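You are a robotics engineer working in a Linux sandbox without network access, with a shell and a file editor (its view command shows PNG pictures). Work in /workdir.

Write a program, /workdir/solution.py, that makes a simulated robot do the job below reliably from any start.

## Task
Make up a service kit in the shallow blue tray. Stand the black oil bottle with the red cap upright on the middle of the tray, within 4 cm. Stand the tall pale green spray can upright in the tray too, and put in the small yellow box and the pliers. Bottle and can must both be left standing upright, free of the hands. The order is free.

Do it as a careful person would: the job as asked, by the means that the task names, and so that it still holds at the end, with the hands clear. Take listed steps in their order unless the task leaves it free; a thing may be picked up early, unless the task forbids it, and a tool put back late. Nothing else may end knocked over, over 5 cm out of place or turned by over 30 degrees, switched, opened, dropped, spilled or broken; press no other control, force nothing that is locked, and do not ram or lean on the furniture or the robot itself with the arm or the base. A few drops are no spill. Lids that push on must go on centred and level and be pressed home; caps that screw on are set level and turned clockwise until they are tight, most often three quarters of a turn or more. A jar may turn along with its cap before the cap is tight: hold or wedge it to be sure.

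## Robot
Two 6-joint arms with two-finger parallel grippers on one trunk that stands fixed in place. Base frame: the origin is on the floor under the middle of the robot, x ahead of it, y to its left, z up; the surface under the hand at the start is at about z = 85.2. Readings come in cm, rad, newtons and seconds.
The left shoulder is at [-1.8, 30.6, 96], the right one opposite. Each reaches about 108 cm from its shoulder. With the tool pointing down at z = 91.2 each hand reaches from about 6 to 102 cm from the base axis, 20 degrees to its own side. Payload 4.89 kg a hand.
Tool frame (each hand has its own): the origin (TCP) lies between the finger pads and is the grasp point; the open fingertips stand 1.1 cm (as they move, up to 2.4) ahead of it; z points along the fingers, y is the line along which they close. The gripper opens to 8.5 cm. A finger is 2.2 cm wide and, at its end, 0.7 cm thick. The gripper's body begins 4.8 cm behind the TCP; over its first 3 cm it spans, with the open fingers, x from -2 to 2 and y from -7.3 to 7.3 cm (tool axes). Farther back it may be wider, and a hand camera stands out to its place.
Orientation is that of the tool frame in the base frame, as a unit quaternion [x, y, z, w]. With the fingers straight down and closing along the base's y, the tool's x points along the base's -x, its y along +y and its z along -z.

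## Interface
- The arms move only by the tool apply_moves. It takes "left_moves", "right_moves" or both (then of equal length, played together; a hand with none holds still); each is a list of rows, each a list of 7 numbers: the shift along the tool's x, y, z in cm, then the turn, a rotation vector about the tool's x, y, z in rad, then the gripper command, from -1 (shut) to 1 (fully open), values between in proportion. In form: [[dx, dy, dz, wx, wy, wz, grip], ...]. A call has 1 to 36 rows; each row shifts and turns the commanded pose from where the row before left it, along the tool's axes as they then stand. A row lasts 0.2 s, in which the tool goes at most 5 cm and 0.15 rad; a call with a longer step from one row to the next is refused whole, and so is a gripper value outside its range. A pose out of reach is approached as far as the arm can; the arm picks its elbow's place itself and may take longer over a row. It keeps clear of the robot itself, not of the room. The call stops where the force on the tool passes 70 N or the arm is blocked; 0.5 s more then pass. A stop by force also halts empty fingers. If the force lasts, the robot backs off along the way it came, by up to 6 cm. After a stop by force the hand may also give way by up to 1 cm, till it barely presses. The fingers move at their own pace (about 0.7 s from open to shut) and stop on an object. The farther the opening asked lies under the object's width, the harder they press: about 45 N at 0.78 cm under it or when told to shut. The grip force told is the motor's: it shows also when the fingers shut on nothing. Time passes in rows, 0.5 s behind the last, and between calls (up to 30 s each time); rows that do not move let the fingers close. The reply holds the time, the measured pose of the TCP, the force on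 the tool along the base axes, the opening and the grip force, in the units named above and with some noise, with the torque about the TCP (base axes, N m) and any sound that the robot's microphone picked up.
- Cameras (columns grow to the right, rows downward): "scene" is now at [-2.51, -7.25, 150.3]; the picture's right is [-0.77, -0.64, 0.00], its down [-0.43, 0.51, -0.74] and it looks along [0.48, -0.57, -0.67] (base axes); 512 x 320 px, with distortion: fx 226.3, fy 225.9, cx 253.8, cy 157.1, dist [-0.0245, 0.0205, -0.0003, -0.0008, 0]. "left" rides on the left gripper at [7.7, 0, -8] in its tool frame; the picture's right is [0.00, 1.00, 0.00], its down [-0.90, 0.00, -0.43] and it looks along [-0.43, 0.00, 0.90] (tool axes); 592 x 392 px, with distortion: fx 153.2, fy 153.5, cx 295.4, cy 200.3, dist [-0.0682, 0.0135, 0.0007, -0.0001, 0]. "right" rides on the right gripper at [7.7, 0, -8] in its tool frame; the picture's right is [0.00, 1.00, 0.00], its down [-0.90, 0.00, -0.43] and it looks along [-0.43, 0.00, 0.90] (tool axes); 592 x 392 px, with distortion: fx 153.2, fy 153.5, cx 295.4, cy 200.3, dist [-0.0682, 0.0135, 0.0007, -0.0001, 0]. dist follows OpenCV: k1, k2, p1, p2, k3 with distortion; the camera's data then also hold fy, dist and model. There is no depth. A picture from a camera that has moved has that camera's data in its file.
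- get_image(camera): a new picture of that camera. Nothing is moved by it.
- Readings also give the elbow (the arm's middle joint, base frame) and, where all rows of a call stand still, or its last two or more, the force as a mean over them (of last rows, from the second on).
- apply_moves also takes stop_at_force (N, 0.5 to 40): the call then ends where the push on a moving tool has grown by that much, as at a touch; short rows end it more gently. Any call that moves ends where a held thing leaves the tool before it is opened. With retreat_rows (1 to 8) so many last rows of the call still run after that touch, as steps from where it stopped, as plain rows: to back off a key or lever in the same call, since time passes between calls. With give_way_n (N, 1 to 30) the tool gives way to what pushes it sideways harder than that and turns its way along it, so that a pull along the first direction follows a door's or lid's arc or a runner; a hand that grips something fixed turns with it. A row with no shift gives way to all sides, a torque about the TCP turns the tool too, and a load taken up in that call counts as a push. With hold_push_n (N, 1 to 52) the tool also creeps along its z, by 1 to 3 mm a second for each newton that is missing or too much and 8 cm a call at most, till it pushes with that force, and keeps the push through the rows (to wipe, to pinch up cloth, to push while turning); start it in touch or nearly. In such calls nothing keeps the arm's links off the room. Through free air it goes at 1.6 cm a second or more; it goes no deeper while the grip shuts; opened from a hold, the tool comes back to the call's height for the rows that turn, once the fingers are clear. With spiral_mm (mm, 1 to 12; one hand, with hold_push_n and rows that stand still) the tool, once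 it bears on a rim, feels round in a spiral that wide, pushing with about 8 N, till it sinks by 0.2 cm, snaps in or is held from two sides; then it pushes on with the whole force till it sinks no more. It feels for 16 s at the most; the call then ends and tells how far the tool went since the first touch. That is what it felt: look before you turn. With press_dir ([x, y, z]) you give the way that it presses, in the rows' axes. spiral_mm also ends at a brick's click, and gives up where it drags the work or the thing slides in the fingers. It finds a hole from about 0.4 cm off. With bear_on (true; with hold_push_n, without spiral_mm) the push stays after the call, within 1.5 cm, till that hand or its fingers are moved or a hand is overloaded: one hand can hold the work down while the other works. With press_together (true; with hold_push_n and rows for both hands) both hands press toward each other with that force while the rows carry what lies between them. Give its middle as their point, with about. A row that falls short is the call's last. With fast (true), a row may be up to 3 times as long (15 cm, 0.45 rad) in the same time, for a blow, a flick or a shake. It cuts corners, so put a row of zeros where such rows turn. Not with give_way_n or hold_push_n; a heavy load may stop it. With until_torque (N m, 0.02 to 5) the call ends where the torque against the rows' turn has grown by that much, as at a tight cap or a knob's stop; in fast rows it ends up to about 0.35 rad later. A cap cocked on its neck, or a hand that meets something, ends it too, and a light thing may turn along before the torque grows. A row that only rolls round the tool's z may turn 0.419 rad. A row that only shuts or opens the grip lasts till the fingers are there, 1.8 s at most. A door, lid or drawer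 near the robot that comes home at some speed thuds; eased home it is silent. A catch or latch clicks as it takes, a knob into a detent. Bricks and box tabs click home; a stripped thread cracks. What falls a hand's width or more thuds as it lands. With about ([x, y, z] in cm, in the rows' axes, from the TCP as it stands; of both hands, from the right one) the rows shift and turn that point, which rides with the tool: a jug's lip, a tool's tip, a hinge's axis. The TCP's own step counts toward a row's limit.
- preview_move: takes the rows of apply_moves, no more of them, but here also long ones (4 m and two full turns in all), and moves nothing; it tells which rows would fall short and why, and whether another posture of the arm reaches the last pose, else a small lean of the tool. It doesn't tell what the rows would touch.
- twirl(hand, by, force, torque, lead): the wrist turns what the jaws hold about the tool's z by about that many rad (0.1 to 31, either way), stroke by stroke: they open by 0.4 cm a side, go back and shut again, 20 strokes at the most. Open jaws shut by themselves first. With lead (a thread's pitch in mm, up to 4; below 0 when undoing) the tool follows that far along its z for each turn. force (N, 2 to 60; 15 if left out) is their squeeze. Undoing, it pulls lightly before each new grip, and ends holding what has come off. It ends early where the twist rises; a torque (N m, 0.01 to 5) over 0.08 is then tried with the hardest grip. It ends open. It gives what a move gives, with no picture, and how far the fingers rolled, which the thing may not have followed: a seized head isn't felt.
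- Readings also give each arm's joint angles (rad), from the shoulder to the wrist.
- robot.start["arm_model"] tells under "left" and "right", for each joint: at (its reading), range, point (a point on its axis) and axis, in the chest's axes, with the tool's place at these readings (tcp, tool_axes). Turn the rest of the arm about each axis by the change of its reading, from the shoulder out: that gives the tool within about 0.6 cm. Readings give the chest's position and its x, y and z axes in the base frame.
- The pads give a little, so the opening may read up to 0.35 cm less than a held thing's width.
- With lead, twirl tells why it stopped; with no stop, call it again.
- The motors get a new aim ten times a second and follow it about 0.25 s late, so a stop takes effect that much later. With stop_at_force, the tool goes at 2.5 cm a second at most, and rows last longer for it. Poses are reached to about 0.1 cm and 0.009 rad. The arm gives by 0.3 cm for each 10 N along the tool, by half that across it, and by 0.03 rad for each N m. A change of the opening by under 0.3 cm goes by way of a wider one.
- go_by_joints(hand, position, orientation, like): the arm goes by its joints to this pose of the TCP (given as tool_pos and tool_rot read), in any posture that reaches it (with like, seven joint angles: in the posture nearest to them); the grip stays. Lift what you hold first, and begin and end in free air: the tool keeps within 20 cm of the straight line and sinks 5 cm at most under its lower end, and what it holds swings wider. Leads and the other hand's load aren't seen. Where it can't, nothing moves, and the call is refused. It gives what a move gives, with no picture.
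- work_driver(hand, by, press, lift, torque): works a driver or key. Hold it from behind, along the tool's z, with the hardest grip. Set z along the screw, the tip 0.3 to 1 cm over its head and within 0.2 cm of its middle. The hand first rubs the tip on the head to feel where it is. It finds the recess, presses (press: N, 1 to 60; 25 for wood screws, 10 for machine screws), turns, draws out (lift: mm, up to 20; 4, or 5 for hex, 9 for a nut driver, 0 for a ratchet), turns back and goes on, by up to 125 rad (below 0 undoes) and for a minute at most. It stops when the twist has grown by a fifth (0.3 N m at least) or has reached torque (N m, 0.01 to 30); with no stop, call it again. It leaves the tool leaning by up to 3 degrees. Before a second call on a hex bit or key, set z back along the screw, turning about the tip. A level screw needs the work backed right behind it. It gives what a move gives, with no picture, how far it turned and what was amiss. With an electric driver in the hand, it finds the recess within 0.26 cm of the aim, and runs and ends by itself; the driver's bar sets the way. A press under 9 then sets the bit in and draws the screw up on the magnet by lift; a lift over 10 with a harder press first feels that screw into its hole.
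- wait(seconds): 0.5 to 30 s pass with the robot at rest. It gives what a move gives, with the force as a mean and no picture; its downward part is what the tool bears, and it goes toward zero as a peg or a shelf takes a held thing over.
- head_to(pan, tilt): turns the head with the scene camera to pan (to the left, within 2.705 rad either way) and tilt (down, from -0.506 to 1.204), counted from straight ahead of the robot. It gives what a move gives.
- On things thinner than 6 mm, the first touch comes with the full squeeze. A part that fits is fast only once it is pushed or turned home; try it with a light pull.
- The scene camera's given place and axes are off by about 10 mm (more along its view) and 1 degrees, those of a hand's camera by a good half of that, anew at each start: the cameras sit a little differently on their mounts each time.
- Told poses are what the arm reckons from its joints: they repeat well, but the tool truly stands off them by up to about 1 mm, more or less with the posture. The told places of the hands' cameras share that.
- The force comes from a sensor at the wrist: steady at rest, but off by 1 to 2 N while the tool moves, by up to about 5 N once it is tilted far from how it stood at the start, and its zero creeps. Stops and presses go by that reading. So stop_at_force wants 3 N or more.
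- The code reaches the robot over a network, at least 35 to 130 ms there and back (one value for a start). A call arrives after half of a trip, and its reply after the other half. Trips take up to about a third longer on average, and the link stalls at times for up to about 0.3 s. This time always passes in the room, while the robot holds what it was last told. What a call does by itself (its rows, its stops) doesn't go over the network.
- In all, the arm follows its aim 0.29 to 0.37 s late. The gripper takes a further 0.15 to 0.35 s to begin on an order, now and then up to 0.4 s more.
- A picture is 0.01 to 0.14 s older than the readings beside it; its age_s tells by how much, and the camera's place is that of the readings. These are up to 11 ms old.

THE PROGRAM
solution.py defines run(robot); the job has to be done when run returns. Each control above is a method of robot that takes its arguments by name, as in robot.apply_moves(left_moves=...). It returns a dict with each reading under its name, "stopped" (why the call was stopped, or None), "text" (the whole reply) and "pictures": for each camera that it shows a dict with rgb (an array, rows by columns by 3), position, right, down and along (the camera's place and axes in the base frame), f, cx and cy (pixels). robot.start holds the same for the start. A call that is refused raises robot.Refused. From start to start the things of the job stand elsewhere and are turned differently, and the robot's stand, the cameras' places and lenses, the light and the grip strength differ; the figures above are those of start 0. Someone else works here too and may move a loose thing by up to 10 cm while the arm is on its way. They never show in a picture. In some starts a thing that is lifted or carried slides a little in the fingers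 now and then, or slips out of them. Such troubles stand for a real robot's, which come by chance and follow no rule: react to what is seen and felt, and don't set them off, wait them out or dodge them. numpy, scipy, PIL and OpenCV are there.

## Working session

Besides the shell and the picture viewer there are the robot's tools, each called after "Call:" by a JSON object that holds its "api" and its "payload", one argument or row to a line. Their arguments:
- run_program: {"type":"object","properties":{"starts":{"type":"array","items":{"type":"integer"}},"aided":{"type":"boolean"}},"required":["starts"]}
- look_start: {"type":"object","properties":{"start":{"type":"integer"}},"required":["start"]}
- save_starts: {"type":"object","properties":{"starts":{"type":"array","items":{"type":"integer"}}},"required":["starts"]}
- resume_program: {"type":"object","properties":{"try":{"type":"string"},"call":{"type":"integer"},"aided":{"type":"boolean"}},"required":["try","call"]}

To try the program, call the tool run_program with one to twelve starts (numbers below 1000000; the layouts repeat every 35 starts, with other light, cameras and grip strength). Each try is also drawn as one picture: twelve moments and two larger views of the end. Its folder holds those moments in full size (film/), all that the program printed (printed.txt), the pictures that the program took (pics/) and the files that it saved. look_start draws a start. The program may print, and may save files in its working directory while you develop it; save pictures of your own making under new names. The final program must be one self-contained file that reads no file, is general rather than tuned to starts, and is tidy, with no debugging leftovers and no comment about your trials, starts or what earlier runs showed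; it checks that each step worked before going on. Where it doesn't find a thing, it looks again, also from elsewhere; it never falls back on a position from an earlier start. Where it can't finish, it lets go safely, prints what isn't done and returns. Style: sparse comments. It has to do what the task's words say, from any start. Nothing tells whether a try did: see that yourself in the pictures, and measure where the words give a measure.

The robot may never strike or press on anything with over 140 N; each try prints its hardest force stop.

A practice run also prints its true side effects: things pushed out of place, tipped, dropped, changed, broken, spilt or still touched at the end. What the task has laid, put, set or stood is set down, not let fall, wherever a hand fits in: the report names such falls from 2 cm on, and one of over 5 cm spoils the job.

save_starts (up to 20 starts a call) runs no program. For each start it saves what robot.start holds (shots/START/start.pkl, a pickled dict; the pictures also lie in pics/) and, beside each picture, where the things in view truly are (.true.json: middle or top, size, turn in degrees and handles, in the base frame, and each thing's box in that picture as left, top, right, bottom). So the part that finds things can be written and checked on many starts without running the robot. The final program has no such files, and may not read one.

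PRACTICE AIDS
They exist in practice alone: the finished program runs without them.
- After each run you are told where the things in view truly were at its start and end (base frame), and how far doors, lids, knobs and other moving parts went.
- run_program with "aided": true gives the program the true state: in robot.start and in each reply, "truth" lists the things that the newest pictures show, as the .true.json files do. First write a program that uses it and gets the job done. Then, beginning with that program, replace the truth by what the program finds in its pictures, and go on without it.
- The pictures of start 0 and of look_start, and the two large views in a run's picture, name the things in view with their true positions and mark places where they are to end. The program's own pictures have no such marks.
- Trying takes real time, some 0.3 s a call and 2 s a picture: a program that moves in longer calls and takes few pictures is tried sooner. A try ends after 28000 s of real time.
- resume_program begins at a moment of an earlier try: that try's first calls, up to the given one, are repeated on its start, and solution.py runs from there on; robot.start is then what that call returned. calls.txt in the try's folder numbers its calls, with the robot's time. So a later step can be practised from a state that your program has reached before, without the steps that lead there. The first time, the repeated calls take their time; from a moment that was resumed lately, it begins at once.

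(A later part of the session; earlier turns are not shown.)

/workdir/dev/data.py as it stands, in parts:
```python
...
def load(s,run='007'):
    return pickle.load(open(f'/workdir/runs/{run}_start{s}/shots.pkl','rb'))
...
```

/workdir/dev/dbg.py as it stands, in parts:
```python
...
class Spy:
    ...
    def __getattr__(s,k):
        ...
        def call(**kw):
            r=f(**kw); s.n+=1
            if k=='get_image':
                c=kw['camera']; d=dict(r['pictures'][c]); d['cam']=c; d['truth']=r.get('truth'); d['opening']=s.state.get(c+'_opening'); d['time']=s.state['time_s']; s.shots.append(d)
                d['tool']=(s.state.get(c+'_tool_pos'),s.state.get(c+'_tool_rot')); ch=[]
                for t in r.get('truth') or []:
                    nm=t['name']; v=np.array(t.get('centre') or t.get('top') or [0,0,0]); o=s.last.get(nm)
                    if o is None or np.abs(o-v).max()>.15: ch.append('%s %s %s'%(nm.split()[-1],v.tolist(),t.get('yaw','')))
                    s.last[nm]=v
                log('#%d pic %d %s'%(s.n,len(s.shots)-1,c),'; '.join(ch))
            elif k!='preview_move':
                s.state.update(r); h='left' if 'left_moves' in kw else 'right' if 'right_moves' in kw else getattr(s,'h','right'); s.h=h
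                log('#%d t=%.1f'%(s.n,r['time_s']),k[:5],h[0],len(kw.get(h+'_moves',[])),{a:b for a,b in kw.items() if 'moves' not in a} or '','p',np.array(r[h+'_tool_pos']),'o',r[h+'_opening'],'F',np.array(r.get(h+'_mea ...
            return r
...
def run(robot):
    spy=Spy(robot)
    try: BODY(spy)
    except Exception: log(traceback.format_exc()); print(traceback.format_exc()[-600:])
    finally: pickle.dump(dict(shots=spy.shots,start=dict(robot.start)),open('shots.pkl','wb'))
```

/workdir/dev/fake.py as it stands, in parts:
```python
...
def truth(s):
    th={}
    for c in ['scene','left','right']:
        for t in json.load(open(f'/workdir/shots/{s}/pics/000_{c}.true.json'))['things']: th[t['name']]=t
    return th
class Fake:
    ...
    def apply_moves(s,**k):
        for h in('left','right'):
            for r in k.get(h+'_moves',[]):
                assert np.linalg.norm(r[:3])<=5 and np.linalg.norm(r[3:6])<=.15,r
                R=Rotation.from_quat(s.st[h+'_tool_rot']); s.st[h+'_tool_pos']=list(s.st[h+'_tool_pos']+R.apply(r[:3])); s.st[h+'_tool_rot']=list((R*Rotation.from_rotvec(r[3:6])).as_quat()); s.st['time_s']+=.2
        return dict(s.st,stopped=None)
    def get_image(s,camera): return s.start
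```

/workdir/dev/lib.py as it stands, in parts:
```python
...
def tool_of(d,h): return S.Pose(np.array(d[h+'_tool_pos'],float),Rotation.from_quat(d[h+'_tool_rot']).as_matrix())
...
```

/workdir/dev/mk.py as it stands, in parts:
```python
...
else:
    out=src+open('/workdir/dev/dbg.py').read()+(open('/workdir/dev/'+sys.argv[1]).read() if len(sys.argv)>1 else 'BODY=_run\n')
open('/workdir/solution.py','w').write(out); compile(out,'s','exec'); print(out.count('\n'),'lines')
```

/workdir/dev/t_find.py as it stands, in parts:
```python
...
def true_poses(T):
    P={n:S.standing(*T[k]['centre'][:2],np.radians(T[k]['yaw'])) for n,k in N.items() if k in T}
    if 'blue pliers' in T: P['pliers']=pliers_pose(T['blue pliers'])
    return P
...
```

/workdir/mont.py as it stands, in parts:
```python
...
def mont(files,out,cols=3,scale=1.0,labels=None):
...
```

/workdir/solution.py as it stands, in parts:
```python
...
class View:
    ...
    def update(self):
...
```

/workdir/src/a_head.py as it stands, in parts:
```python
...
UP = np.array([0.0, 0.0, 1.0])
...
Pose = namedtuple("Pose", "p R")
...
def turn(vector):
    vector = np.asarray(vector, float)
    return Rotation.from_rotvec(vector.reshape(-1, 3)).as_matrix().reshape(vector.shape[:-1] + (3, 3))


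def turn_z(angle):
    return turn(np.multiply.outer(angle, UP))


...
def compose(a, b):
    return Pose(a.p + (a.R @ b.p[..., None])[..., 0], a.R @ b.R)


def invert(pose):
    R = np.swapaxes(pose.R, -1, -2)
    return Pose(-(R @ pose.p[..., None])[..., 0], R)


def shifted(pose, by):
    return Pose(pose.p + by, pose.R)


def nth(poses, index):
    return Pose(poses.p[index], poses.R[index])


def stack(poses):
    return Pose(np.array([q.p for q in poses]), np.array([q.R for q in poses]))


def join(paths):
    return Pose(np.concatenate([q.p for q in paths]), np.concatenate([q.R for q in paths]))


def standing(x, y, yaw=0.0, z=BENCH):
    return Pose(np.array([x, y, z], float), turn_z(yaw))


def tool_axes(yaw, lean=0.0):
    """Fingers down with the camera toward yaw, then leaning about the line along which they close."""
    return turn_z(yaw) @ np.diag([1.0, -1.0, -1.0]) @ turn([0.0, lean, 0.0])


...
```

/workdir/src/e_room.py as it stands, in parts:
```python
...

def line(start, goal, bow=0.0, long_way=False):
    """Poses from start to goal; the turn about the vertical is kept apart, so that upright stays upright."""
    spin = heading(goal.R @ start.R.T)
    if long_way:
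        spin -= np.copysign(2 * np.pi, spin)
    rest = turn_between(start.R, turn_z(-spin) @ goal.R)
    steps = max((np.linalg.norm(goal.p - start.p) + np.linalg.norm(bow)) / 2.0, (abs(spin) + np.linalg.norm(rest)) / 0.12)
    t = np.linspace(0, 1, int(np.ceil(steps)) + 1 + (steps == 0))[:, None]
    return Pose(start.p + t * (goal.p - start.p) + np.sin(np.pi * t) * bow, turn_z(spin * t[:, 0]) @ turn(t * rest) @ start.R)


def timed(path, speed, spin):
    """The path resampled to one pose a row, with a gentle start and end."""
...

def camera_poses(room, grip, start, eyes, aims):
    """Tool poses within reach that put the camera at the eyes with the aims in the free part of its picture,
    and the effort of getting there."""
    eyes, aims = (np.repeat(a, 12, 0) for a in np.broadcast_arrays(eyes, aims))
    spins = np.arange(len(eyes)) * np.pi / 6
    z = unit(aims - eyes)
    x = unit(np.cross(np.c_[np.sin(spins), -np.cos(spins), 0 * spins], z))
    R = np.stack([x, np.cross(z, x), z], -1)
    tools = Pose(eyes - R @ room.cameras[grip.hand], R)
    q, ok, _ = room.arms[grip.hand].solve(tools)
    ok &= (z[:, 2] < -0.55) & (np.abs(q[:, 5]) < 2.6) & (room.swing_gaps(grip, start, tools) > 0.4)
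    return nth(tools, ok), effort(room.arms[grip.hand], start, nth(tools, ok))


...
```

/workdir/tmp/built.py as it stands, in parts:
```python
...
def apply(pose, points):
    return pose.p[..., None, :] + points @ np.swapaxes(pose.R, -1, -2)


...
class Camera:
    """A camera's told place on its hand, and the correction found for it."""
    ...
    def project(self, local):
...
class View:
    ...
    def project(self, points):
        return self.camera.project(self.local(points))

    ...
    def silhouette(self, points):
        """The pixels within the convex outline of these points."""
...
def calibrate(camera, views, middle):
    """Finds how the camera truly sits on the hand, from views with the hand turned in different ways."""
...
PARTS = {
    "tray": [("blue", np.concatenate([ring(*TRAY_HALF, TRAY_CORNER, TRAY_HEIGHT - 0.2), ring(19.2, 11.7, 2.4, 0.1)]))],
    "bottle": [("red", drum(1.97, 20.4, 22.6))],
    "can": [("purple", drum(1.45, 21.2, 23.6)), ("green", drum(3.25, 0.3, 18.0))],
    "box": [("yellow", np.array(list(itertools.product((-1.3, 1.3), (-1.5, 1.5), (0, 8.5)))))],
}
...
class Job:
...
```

View /workdir/v/m.png

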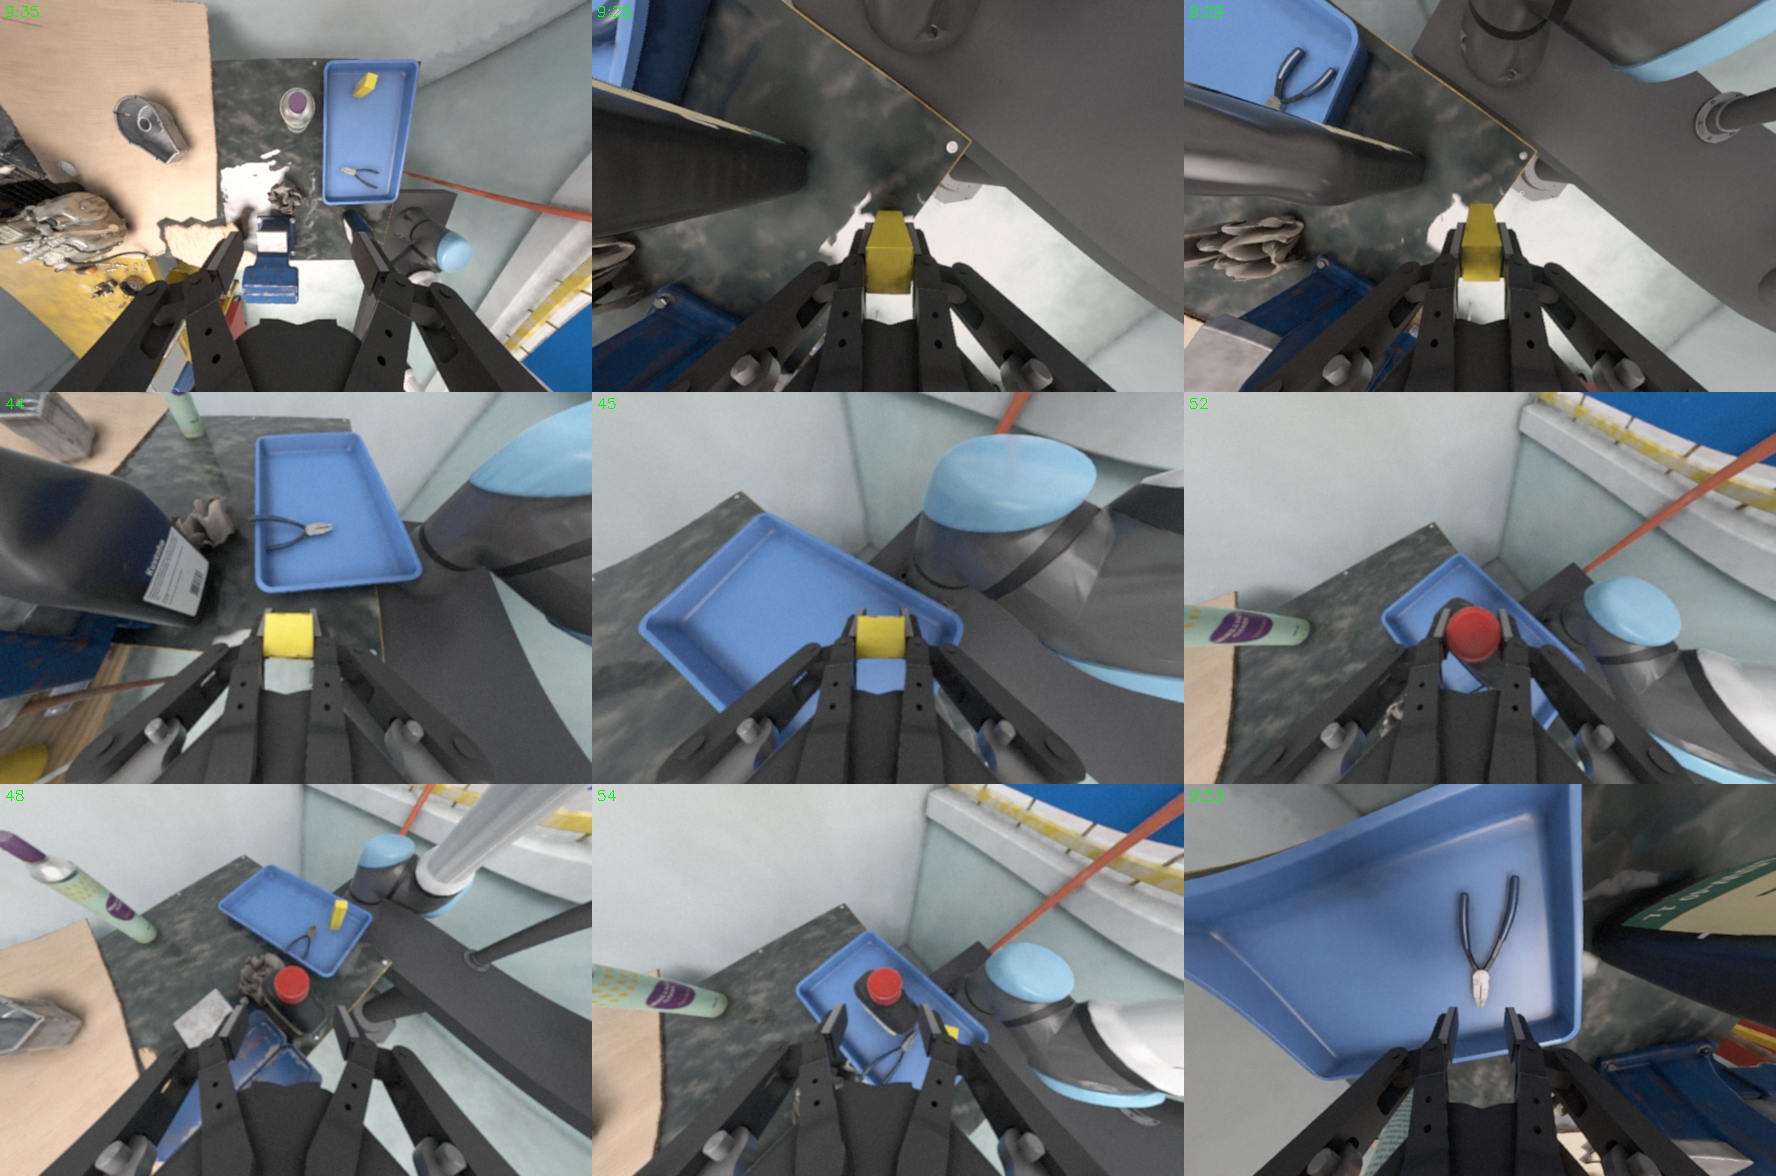

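```bash
cd /workdir && cat >> dev/dbg.py <<'E'
_init=Job.__init__
def _i(self,robot):
    global JOB; JOB=self; _init(self,robot)
Job.__init__=_i
E
python - <<'E'
s=open('/workdir/dev/dbg.py').read()
s=s.replace("finally: pickle.dump(dict(shots=spy.shots,start=dict(robot.start)),open('shots.pkl','wb'))","""finally:
        c=JOB.room.clutter
        pickle.dump(dict(shots=spy.shots,start=dict(robot.start),fix=JOB.cameras[JOB.hand].fix,hand=JOB.hand,clutter=c and dict(origin=c.origin,heights=c.heights,bench=c.bench,field=np.float16(c.field))),open('shots.pkl','wb'))""")
s=s.replace("d['time']=s.state['time_s'];","d['time']=s.state['time_s']; d['things']={n:tuple(p) for n,p in JOB.room.things.items()}; d['held']=JOB.held and (JOB.held[0],tuple(JOB.held[1])); d['call']=s.n;")
open('/workdir/dev/dbg.py','w').write(s)
E
cat > dev/t_run.py <<'E'
from t_find import *
def open_run(run,s):
    D=load(s,run); h=[x['cam'] for x in D['shots'] if x['cam']!='scene'][0]; cam=S.Camera(D['start']['pictures'][h],tool_of(D['start'],h))
    V=lambda i: S.View(cam,D['shots'][i],min(8.5,D['shots'][i]['opening']))
    if 'fix' in D: cam.fix=D['fix']; cam.calibrated=True
    else:
        T=truth(D); S.calibrate(cam,[S.View(cam,D['start']['pictures'][h],8.5)]+[V(i) for i in range(2,15,3)],np.array([55,-55,85.2]))
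    return D,V
def truth_at(D,i):
    T={t['name']:t for t in D['start']['truth']}
    for s in D['shots'][:i+1]:
        for t in s['truth'] or []: T[t['name']]=t
    return T
COL=dict(blue=(255,0,0),red=(0,0,255),yellow=(0,255,255),green=(0,255,0),purple=(255,0,255))
def overlay(v,P={},masks=True):
    im=(255*(v.rgb[...,::-1]/255.)**.8).astype(np.uint8).copy()
    if masks:
        for c,m in v.masks.items(): im[m&v.free]=(im[m&v.free]*.5+np.array(COL[c])*.5)
        im[~v.free]//=2
    for n,p in P.items():
        for c,pts in S.PARTS.get(n,[]):
            cv2.drawContours(im,cv2.findContours(v.silhouette(S.apply(p,pts)).view(np.uint8),0,1)[0],-1,(255,255,255),1)
        if n=='pliers':
            for u in v.project(S.apply(p,np.c_[np.concatenate(S.SLEEVES+[S.HEAD]),np.full(28,.7)])): cv2.circle(im,tuple(np.int32(u).tolist()),1,(0,0,255),-1)
    return im
E
cd dev && python - <<'E'
from t_run import *
D,V=open_run('010',9); E,W=open_run('010',1); ims=[]
for i in (33,34): ims+=[overlay(V(i),true_poses(truth_at(D,i)),m) for m in (0,1)]
for i in (22,25): ims.append(overlay(W(i),true_poses(truth_at(E,i))))
mont(ims,'/workdir/v/m.png',3,1)
E
```

```text
(no output)
```

View /workdir/v/m.png

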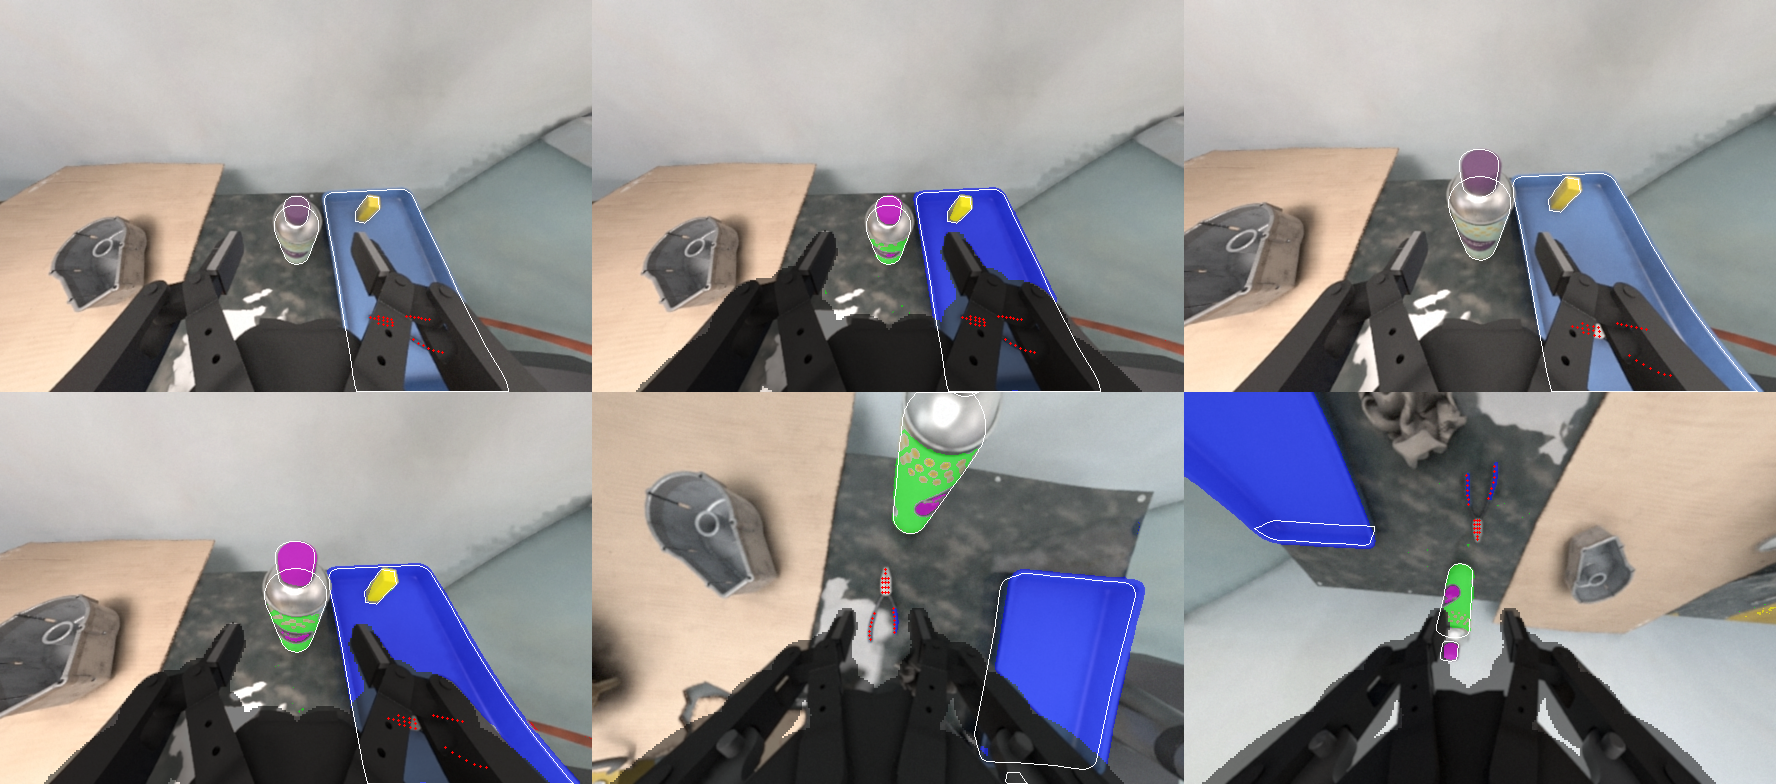

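```bash
cd /workdir && cp solution.py tmp/sol010.py && cat src/a_head.py > solution.py && python - <<'E'
s=open('/workdir/src/e_room.py').read()
a=s.index('def line('); b=s.index('def camera_poses')
open('/workdir/solution.py','a').write('\n\n'+s[a:b]+'''
def reach(o): return np.sqrt(5.7 ** 2 - (o / 2 - 0.6) ** 2) - 3.3
def run(robot):
    st=dict(robot.start); out=open('log.txt','w')
    def tool(): return Pose(np.array(st['right_tool_pos'],float),Rotation.from_quat(st['right_tool_rot']).as_matrix())
    def play(rows,o,**k): st.update(robot.apply_moves(right_moves=[[*map(float,r),2*o/8.5-1] for r in rows],**k))
    def to(goal,o,speed=1.5):
        P=timed(line(tool(),goal),speed,.1); P=join([stack([tool()]),P]); S=compose(invert(nth(P,slice(-1))),nth(P,slice(1,None)))
        play(np.r_[np.c_[S.p,Rotation.from_matrix(S.R).as_rotvec()],np.zeros((3,6))],o)
    def where():
        T={t['name']:t for t in robot.get_image(camera='right')['truth']}; t=T['blue pliers']
        p=compose(standing(*t['centre'][:2],np.radians(t['yaw'])),Pose(np.array([-.8,3.3,0]),turn_z(np.radians(126)))); return p,t['centre'],t['yaw']
    for x,lean,o in ((0,0,2.1),(-2,0,3.3),(-5.3,0,5.3),(0,20,2.1),(0,-20,2.1),(-2,20,3.3)):
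        P,c,y=where(); L=np.radians(lean); R=P.R@tool_axes(np.pi,L)
        if R[:,0]@tool().R[:,0]<0: R=P.R@tool_axes(0,L)
        tip=apply(P,np.array([[x,0,.15+1.1*abs(np.sin(L))]]))[0]-np.sign(L)*0*P.R[:,0]
        G=Pose(tip-reach(o)*R[:,2],R)
        to(shifted(G,4*UP),8); to(G,min(o+2.5,8)); play(np.zeros((4,6)),0); f0=np.array(st['right_mean force']); m0=np.array(st['right_moment']); op=st['right_opening']
        to(shifted(G,2*UP),0); _,c1,y1=where(); f1=np.array(st['right_mean force']); m1=np.array(st['right_moment'])
        out.write('x %s lean %s open %.2f rose %s dF %s dM %s\\n'%(x,lean,op,np.round(np.subtract(c1,c),1),np.round(f1-f0,2),np.round((m1-m0)@P.R,3)))
        pv=tip+2*UP; row=[]
        for a in (.15,.25,.33,.41,.5):
            Q=turn(-a*P.R[:,1]); to(Pose(pv+Q@(G.p+2*UP-pv),Q@R),0); row.append((a,round(st['right_mean force'][2]-f1[2],1),round(float((np.array(st['right_moment'])-m1)@P.R[:,1]),2)))
        out.write('   %s\\n'%row); out.flush()
        to(shifted(G,.2*UP),0); play(np.zeros((3,6)),min(o+2.5,8)); to(shifted(G,7*UP),min(o+2.5,8))
''')
E
sed -n 38,41p runs/010_start9/calls.txt
```

```text
38 81.8 s apply_moves
39 81.9 s get_image
40 83.2 s apply_moves
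41 85.5 s apply_moves
```

Call:
{"api": "resume_program", "payload": {
  "try": "010_start9",
  "call": 38,
  "aided": true
}}

```text
start 9: the program ran to its end; ended at 236 s after 84 calls; force stops 1, the hardest at 77 N; side effects: none; picture: runs/011_start9/film.png
truly, at the start (base frame, cm): motor oil bottle middle [34.4, -44.9, 96.3], turned -72.0 degrees; blue tray top [34.3, -74.7, 85.6], turned -88.0 degrees; parts cleaner can middle [55.1, -80.0, 95.7], turned 148.0 degrees; yellow spark plug box middle [32.0, -28.9, 89.4], turned -65.0 degrees; blue parts tray middle [34.3, -74.7, 87.1], turned -88.0 degrees; blue pliers middle [73.0, -60.0, 85.7], turned -180.0 degrees; lid middle [34.4, -44.9, 106.7], turned -72.0 degrees; sliding vice jaw middle [63.0, -29.3, 96.0], slid to 0.8 (shut 0.0, open 8.0); oily rag middle [59.1, -56.2, 89.5], turned 130.0 degrees; spray button middle [55.1, -80.0, 107.6], slid to -0.0 (shut 0.0, open 0.3); vice handle middle [61.6, -20.0, 86.3], turned to 576.0 degrees (shut 0.0, open 5760.0)
truly, at the end (base frame, cm): motor oil bottle middle [34.4, -44.9, 96.3], turned -72.0 degrees; blue tray top [34.3, -74.7, 85.6], turned -88.0 degrees; parts cleaner can middle [55.1, -80.0, 95.7], turned 148.0 degrees; yellow spark plug box middle [32.0, -28.9, 89.4], turned -65.0 degrees; blue parts tray middle [34.3, -74.7, 87.1], turned -88.0 degrees; blue pliers middle [73.6, -57.2, 85.7], turned 173.0 degrees; pliers handle middle [71.9, -58.7, 85.7], turned to -0.0 degrees (shut 0.0, open 32.0); oily rag middle [59.0, -56.1, 89.5], turned 130.0 degrees; sliding vice jaw middle [63.0, -29.3, 96.0], slid to 0.8 (shut 0.0, open 8.0); flywheel cover middle [98.7, -77.6, 89.0], turned 128.0 degrees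; torn carton flap middle [89.8, -34.9, 90.9], turned 90.0 degrees; vice handle middle [61.6, -20.0, 86.3], turned to 576.0 degrees (shut 0.0, open 5760.0); lid middle [34.4, -44.9, 106.7], turned -72.0 degrees
truly, parts that move: sliding vice jaw slides from 0 (shut) to 80 (open) mm: 8 at the start, 8 to 8 on the way, 8 at the end; spray button slides from 0 (shut) to 3 (open) mm: -0 at the start, -0 to -0 on the way, -0 at the end; vice handle turns from 0 (shut) to 5760 (open) degrees: 576 at the start, 576 to 576 on the way, 576 at the end; pliers handle turns from 0 (shut) to 32 (open) degrees: -0 at the start, -0 to 32 on the way, -0 at the end
```

```bash
cd /workdir && cat $(ls -d runs/011*)/log.txt
```

```text
x 0 lean 0 open 1.88 rose [0.  0.2 2. ] dF [-0.55  0.39 -3.5 ] dM [ 0.03  -0.146 -0.02 ]
   [(0.15, np.float64(1.4), 0.1), (0.25, np.float64(2.6), 0.3), (0.33, np.float64(2.8), 0.18), (0.41, np.float64(2.5), 0.16), (0.5, np.float64(2.9), 0.22)]
x -2 lean 0 open 1.88 rose [-1.2  1.9  1.8] dF [ 0.27  0.33 -2.78] dM [-0.115 -0.09   0.01 ]
   [(0.15, np.float64(-0.1), 0.13), (0.25, np.float64(1.5), 0.16), (0.33, np.float64(1.5), 0.38), (0.41, np.float64(1.6), 0.31), (0.5, np.float64(1.9), 0.28)]
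x -5.3 lean 0 open 5.68 rose [-0.1  0.   1.4] dF [-0.07  0.68 -2.27] dM [-0.035 -0.099  0.   ]
   [(0.15, np.float64(3.1), 1.0), (0.25, np.float64(14.0), 3.57), (0.33, np.float64(31.7), 5.75), (0.41, np.float64(31.7), 0.14), (0.5, np.float64(42.9), 0.11)]
x 0 lean 20 open 1.88 rose [0.1 0.  1.1] dF [-0.09 -0.54 -5.15] dM [ 0.015  0.152 -0.05 ]
   [(0.15, np.float64(1.4), -0.01), (0.25, np.float64(1.7), 0.07), (0.33, np.float64(1.0), -0.01), (0.41, np.float64(0.9), 0.01), (0.5, np.float64(2.9), 0.23)]
x 0 lean -20 open 1.88 rose [0.  0.3 1.8] dF [ 0.19  0.06 -3.91] dM [ 0.017 -0.01   0.05 ]
   [(0.15, np.float64(0.1), 0.01), (0.25, np.float64(2.3), 0.19), (0.33, np.float64(1.5), 0.22), (0.41, np.float64(2.2), 0.12), (0.5, np.float64(2.2), -0.13)]
x -2 lean 20 open 0.00 rose [0.  0.3 0. ] dF [  0.46  -0.14 -11.23] dM [-0.027  0.095  0.01 ]
   [(0.15, np.float64(-0.8), -0.16), (0.25, np.float64(-0.4), 0.09), (0.33, np.float64(-0.3), 0.06), (0.41, np.float64(-0.4), 0.06), (0.5, np.float64(-0.7), -0.03)]
```

```bash
cd /workdir && python - <<'E'
s=open('solution.py').read()
a=s.index("    for x,lean,o in")
s=s[:a]+'''    for x,yy,lean in ((-6,-1.78,0),(-6,-1.78,20),(-6,-1.78,-20),(-5,-1.75,0),(-6,-1.78,35)):
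        P,c,y=where(); L=np.radians(lean); R=P.R@tool_axes(np.pi,L); o=1.0
        if R[:,0]@tool().R[:,0]<0: R=P.R@tool_axes(0,L)
        tip=apply(P,np.array([[x,yy,.15+1.1*abs(np.sin(L))]]))[0]
        G=Pose(tip-reach(o)*R[:,2],R)
        to(shifted(G,4*UP),2.8); robot.get_image(camera='right'); to(G,2.8); fa=np.array(st['right_mean force']); play(np.zeros((4,6)),0); f0=np.array(st['right_mean force']); op=st['right_opening']
        to(shifted(G,2*UP),0); _,c1,y1=where(); f1=np.array(st['right_mean force']); m1=np.array(st['right_moment'])
        out.write('x %s lean %s z %s open %.2f rose %s F %s %s %s\\n'%(x,lean,np.round(R[:,2],1),op,np.round(np.subtract(c1,c),1),fa[2],f0[2],f1[2]))
        pv=tip+2*UP; row=[]
        for a in (.15,.22,.28,.34):
            Q=turn(a*P.R[:,1]); to(Pose(pv+Q@(G.p+2*UP-pv),Q@R),0); row.append((a,round(float(st['right_mean force'][2]-f1[2]),1),round(float((np.array(st['right_moment'])-m1)@P.R[:,1]),2)))
        out.write('   %s\\n'%row); out.flush()
        to(shifted(G,.2*UP),0); play(np.zeros((3,6)),2.8); to(shifted(G,7*UP),2.8)
'''
open('solution.py','w').write(s)
E
```

```text
(no output)
```

Call:
{"api": "resume_program", "payload": {
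  "try": "010_start9",
  "call": 38,
  "aided": true
}}

```text
start 9: the program ran to its end; ended at 200 s after 70 calls; force stops 0; side effects: none; picture: runs/012_start9/film.png
truly, at the start (base frame, cm): motor oil bottle middle [34.4, -44.9, 96.3], turned -72.0 degrees; blue tray top [34.3, -74.7, 85.6], turned -88.0 degrees; parts cleaner can middle [55.1, -80.0, 95.7], turned 148.0 degrees; yellow spark plug box middle [32.0, -28.9, 89.4], turned -65.0 degrees; blue parts tray middle [34.3, -74.7, 87.1], turned -88.0 degrees; blue pliers middle [73.0, -60.0, 85.7], turned -180.0 degrees; lid middle [34.4, -44.9, 106.7], turned -72.0 degrees; sliding vice jaw middle [63.0, -29.3, 96.0], slid to 0.8 (shut 0.0, open 8.0); oily rag middle [59.1, -56.2, 89.5], turned 130.0 degrees; spray button middle [55.1, -80.0, 107.6], slid to -0.0 (shut 0.0, open 0.3); vice handle middle [61.6, -20.0, 86.3], turned to 576.0 degrees (shut 0.0, open 5760.0)
truly, at the end (base frame, cm): motor oil bottle middle [34.4, -44.9, 96.3], turned -72.0 degrees; blue tray top [34.3, -74.7, 85.6], turned -88.0 degrees; parts cleaner can middle [55.2, -80.0, 95.7], turned 149.0 degrees; yellow spark plug box middle [32.0, -28.9, 89.4], turned -65.0 degrees; blue parts tray middle [34.3, -74.7, 87.1], turned -88.0 degrees; blue pliers middle [74.3, -61.2, 85.7], turned 140.0 degrees; pliers handle middle [71.2, -61.9, 85.7], turned to 17.6 degrees (shut 0.0, open 32.0); oily rag middle [59.1, -56.2, 89.5], turned 130.0 degrees; sliding vice jaw middle [63.0, -29.3, 96.0], slid to 0.8 (shut 0.0, open 8.0); torn carton flap middle [89.8, -34.9, 90.9], turned 90.0 degrees; flywheel cover middle [98.7, -77.6, 89.0], turned 128.0 degrees; vice handle middle [61.6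, -20.0, 86.3], turned to 576.0 degrees (shut 0.0, open 5760.0)
truly, parts that move: sliding vice jaw slides from 0 (shut) to 80 (open) mm: 8 at the start, 8 to 8 on the way, 8 at the end; spray button slides from 0 (shut) to 3 (open) mm: -0 at the start, -0 to -0 on the way, -0 at the end; vice handle turns from 0 (shut) to 5760 (open) degrees: 576 at the start, 576 to 576 on the way, 576 at the end; pliers handle turns from 0 (shut) to 32 (open) degrees: -0 at the start, -0 to 29.7 on the way, 17.6 at the end
```

```bash
cd /workdir && d=$(ls -d runs/012*); cat $d/log.txt; ls $d/pics | grep png | tail -16 | tr '\n' ' '
```

```text
x -6 lean 0 z [ 0.  0. -1.] open 1.16 rose [0.2 0.1 2.1] F 0.15 0.25 -2.66
   [(0.15, 0.7, -0.11), (0.22, 1.6, -0.16), (0.28, 2.4, -0.26), (0.34, 2.6, -0.16)]
x -6 lean 20 z [-0.2  0.3 -0.9] open 1.08 rose [ 0.2 -0.3  2. ] F 0.43 0.76 -1.65
   [(0.15, 0.3, -0.03), (0.22, 1.3, -0.0), (0.28, 1.3, -0.2), (0.34, 1.3, 0.04)]
x -6 lean -20 z [ 0.2 -0.3 -0.9] open 0.00 rose [0. 0. 0.] F 22.84 22.4 20.69
   [(0.15, -12.7, -1.77), (0.22, -17.9, -4.44), (0.28, -21.1, -5.2), (0.34, -21.2, -5.3)]
x -5 lean 0 z [ 0.  0. -1.] open 1.08 rose [ 0.2 -0.3  2.1] F -0.05 -0.15 -2.53
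   [(0.15, 0.4, -0.1), (0.22, 0.8, -0.21), (0.28, 2.6, -0.38), (0.34, 3.0, -0.2)]
x -6 lean 35 z [-0.2  0.5 -0.8] open 1.08 rose [ 0.  -0.1  1.2] F 0.55 0.67 -2.19
   [(0.15, 0.8, -0.02), (0.22, 1.8, -0.13), (0.28, 2.1, -0.13), (0.34, 1.8, 0.03)]
048_right.png 050_right.png 055_right.png 065_right.png 068_right.png 073_right.png 083_right.png 085_right.png 090_right.png 100_right.png 102_right.png 107_right.png 116_right.png 118_right.png 123_right.png 
```

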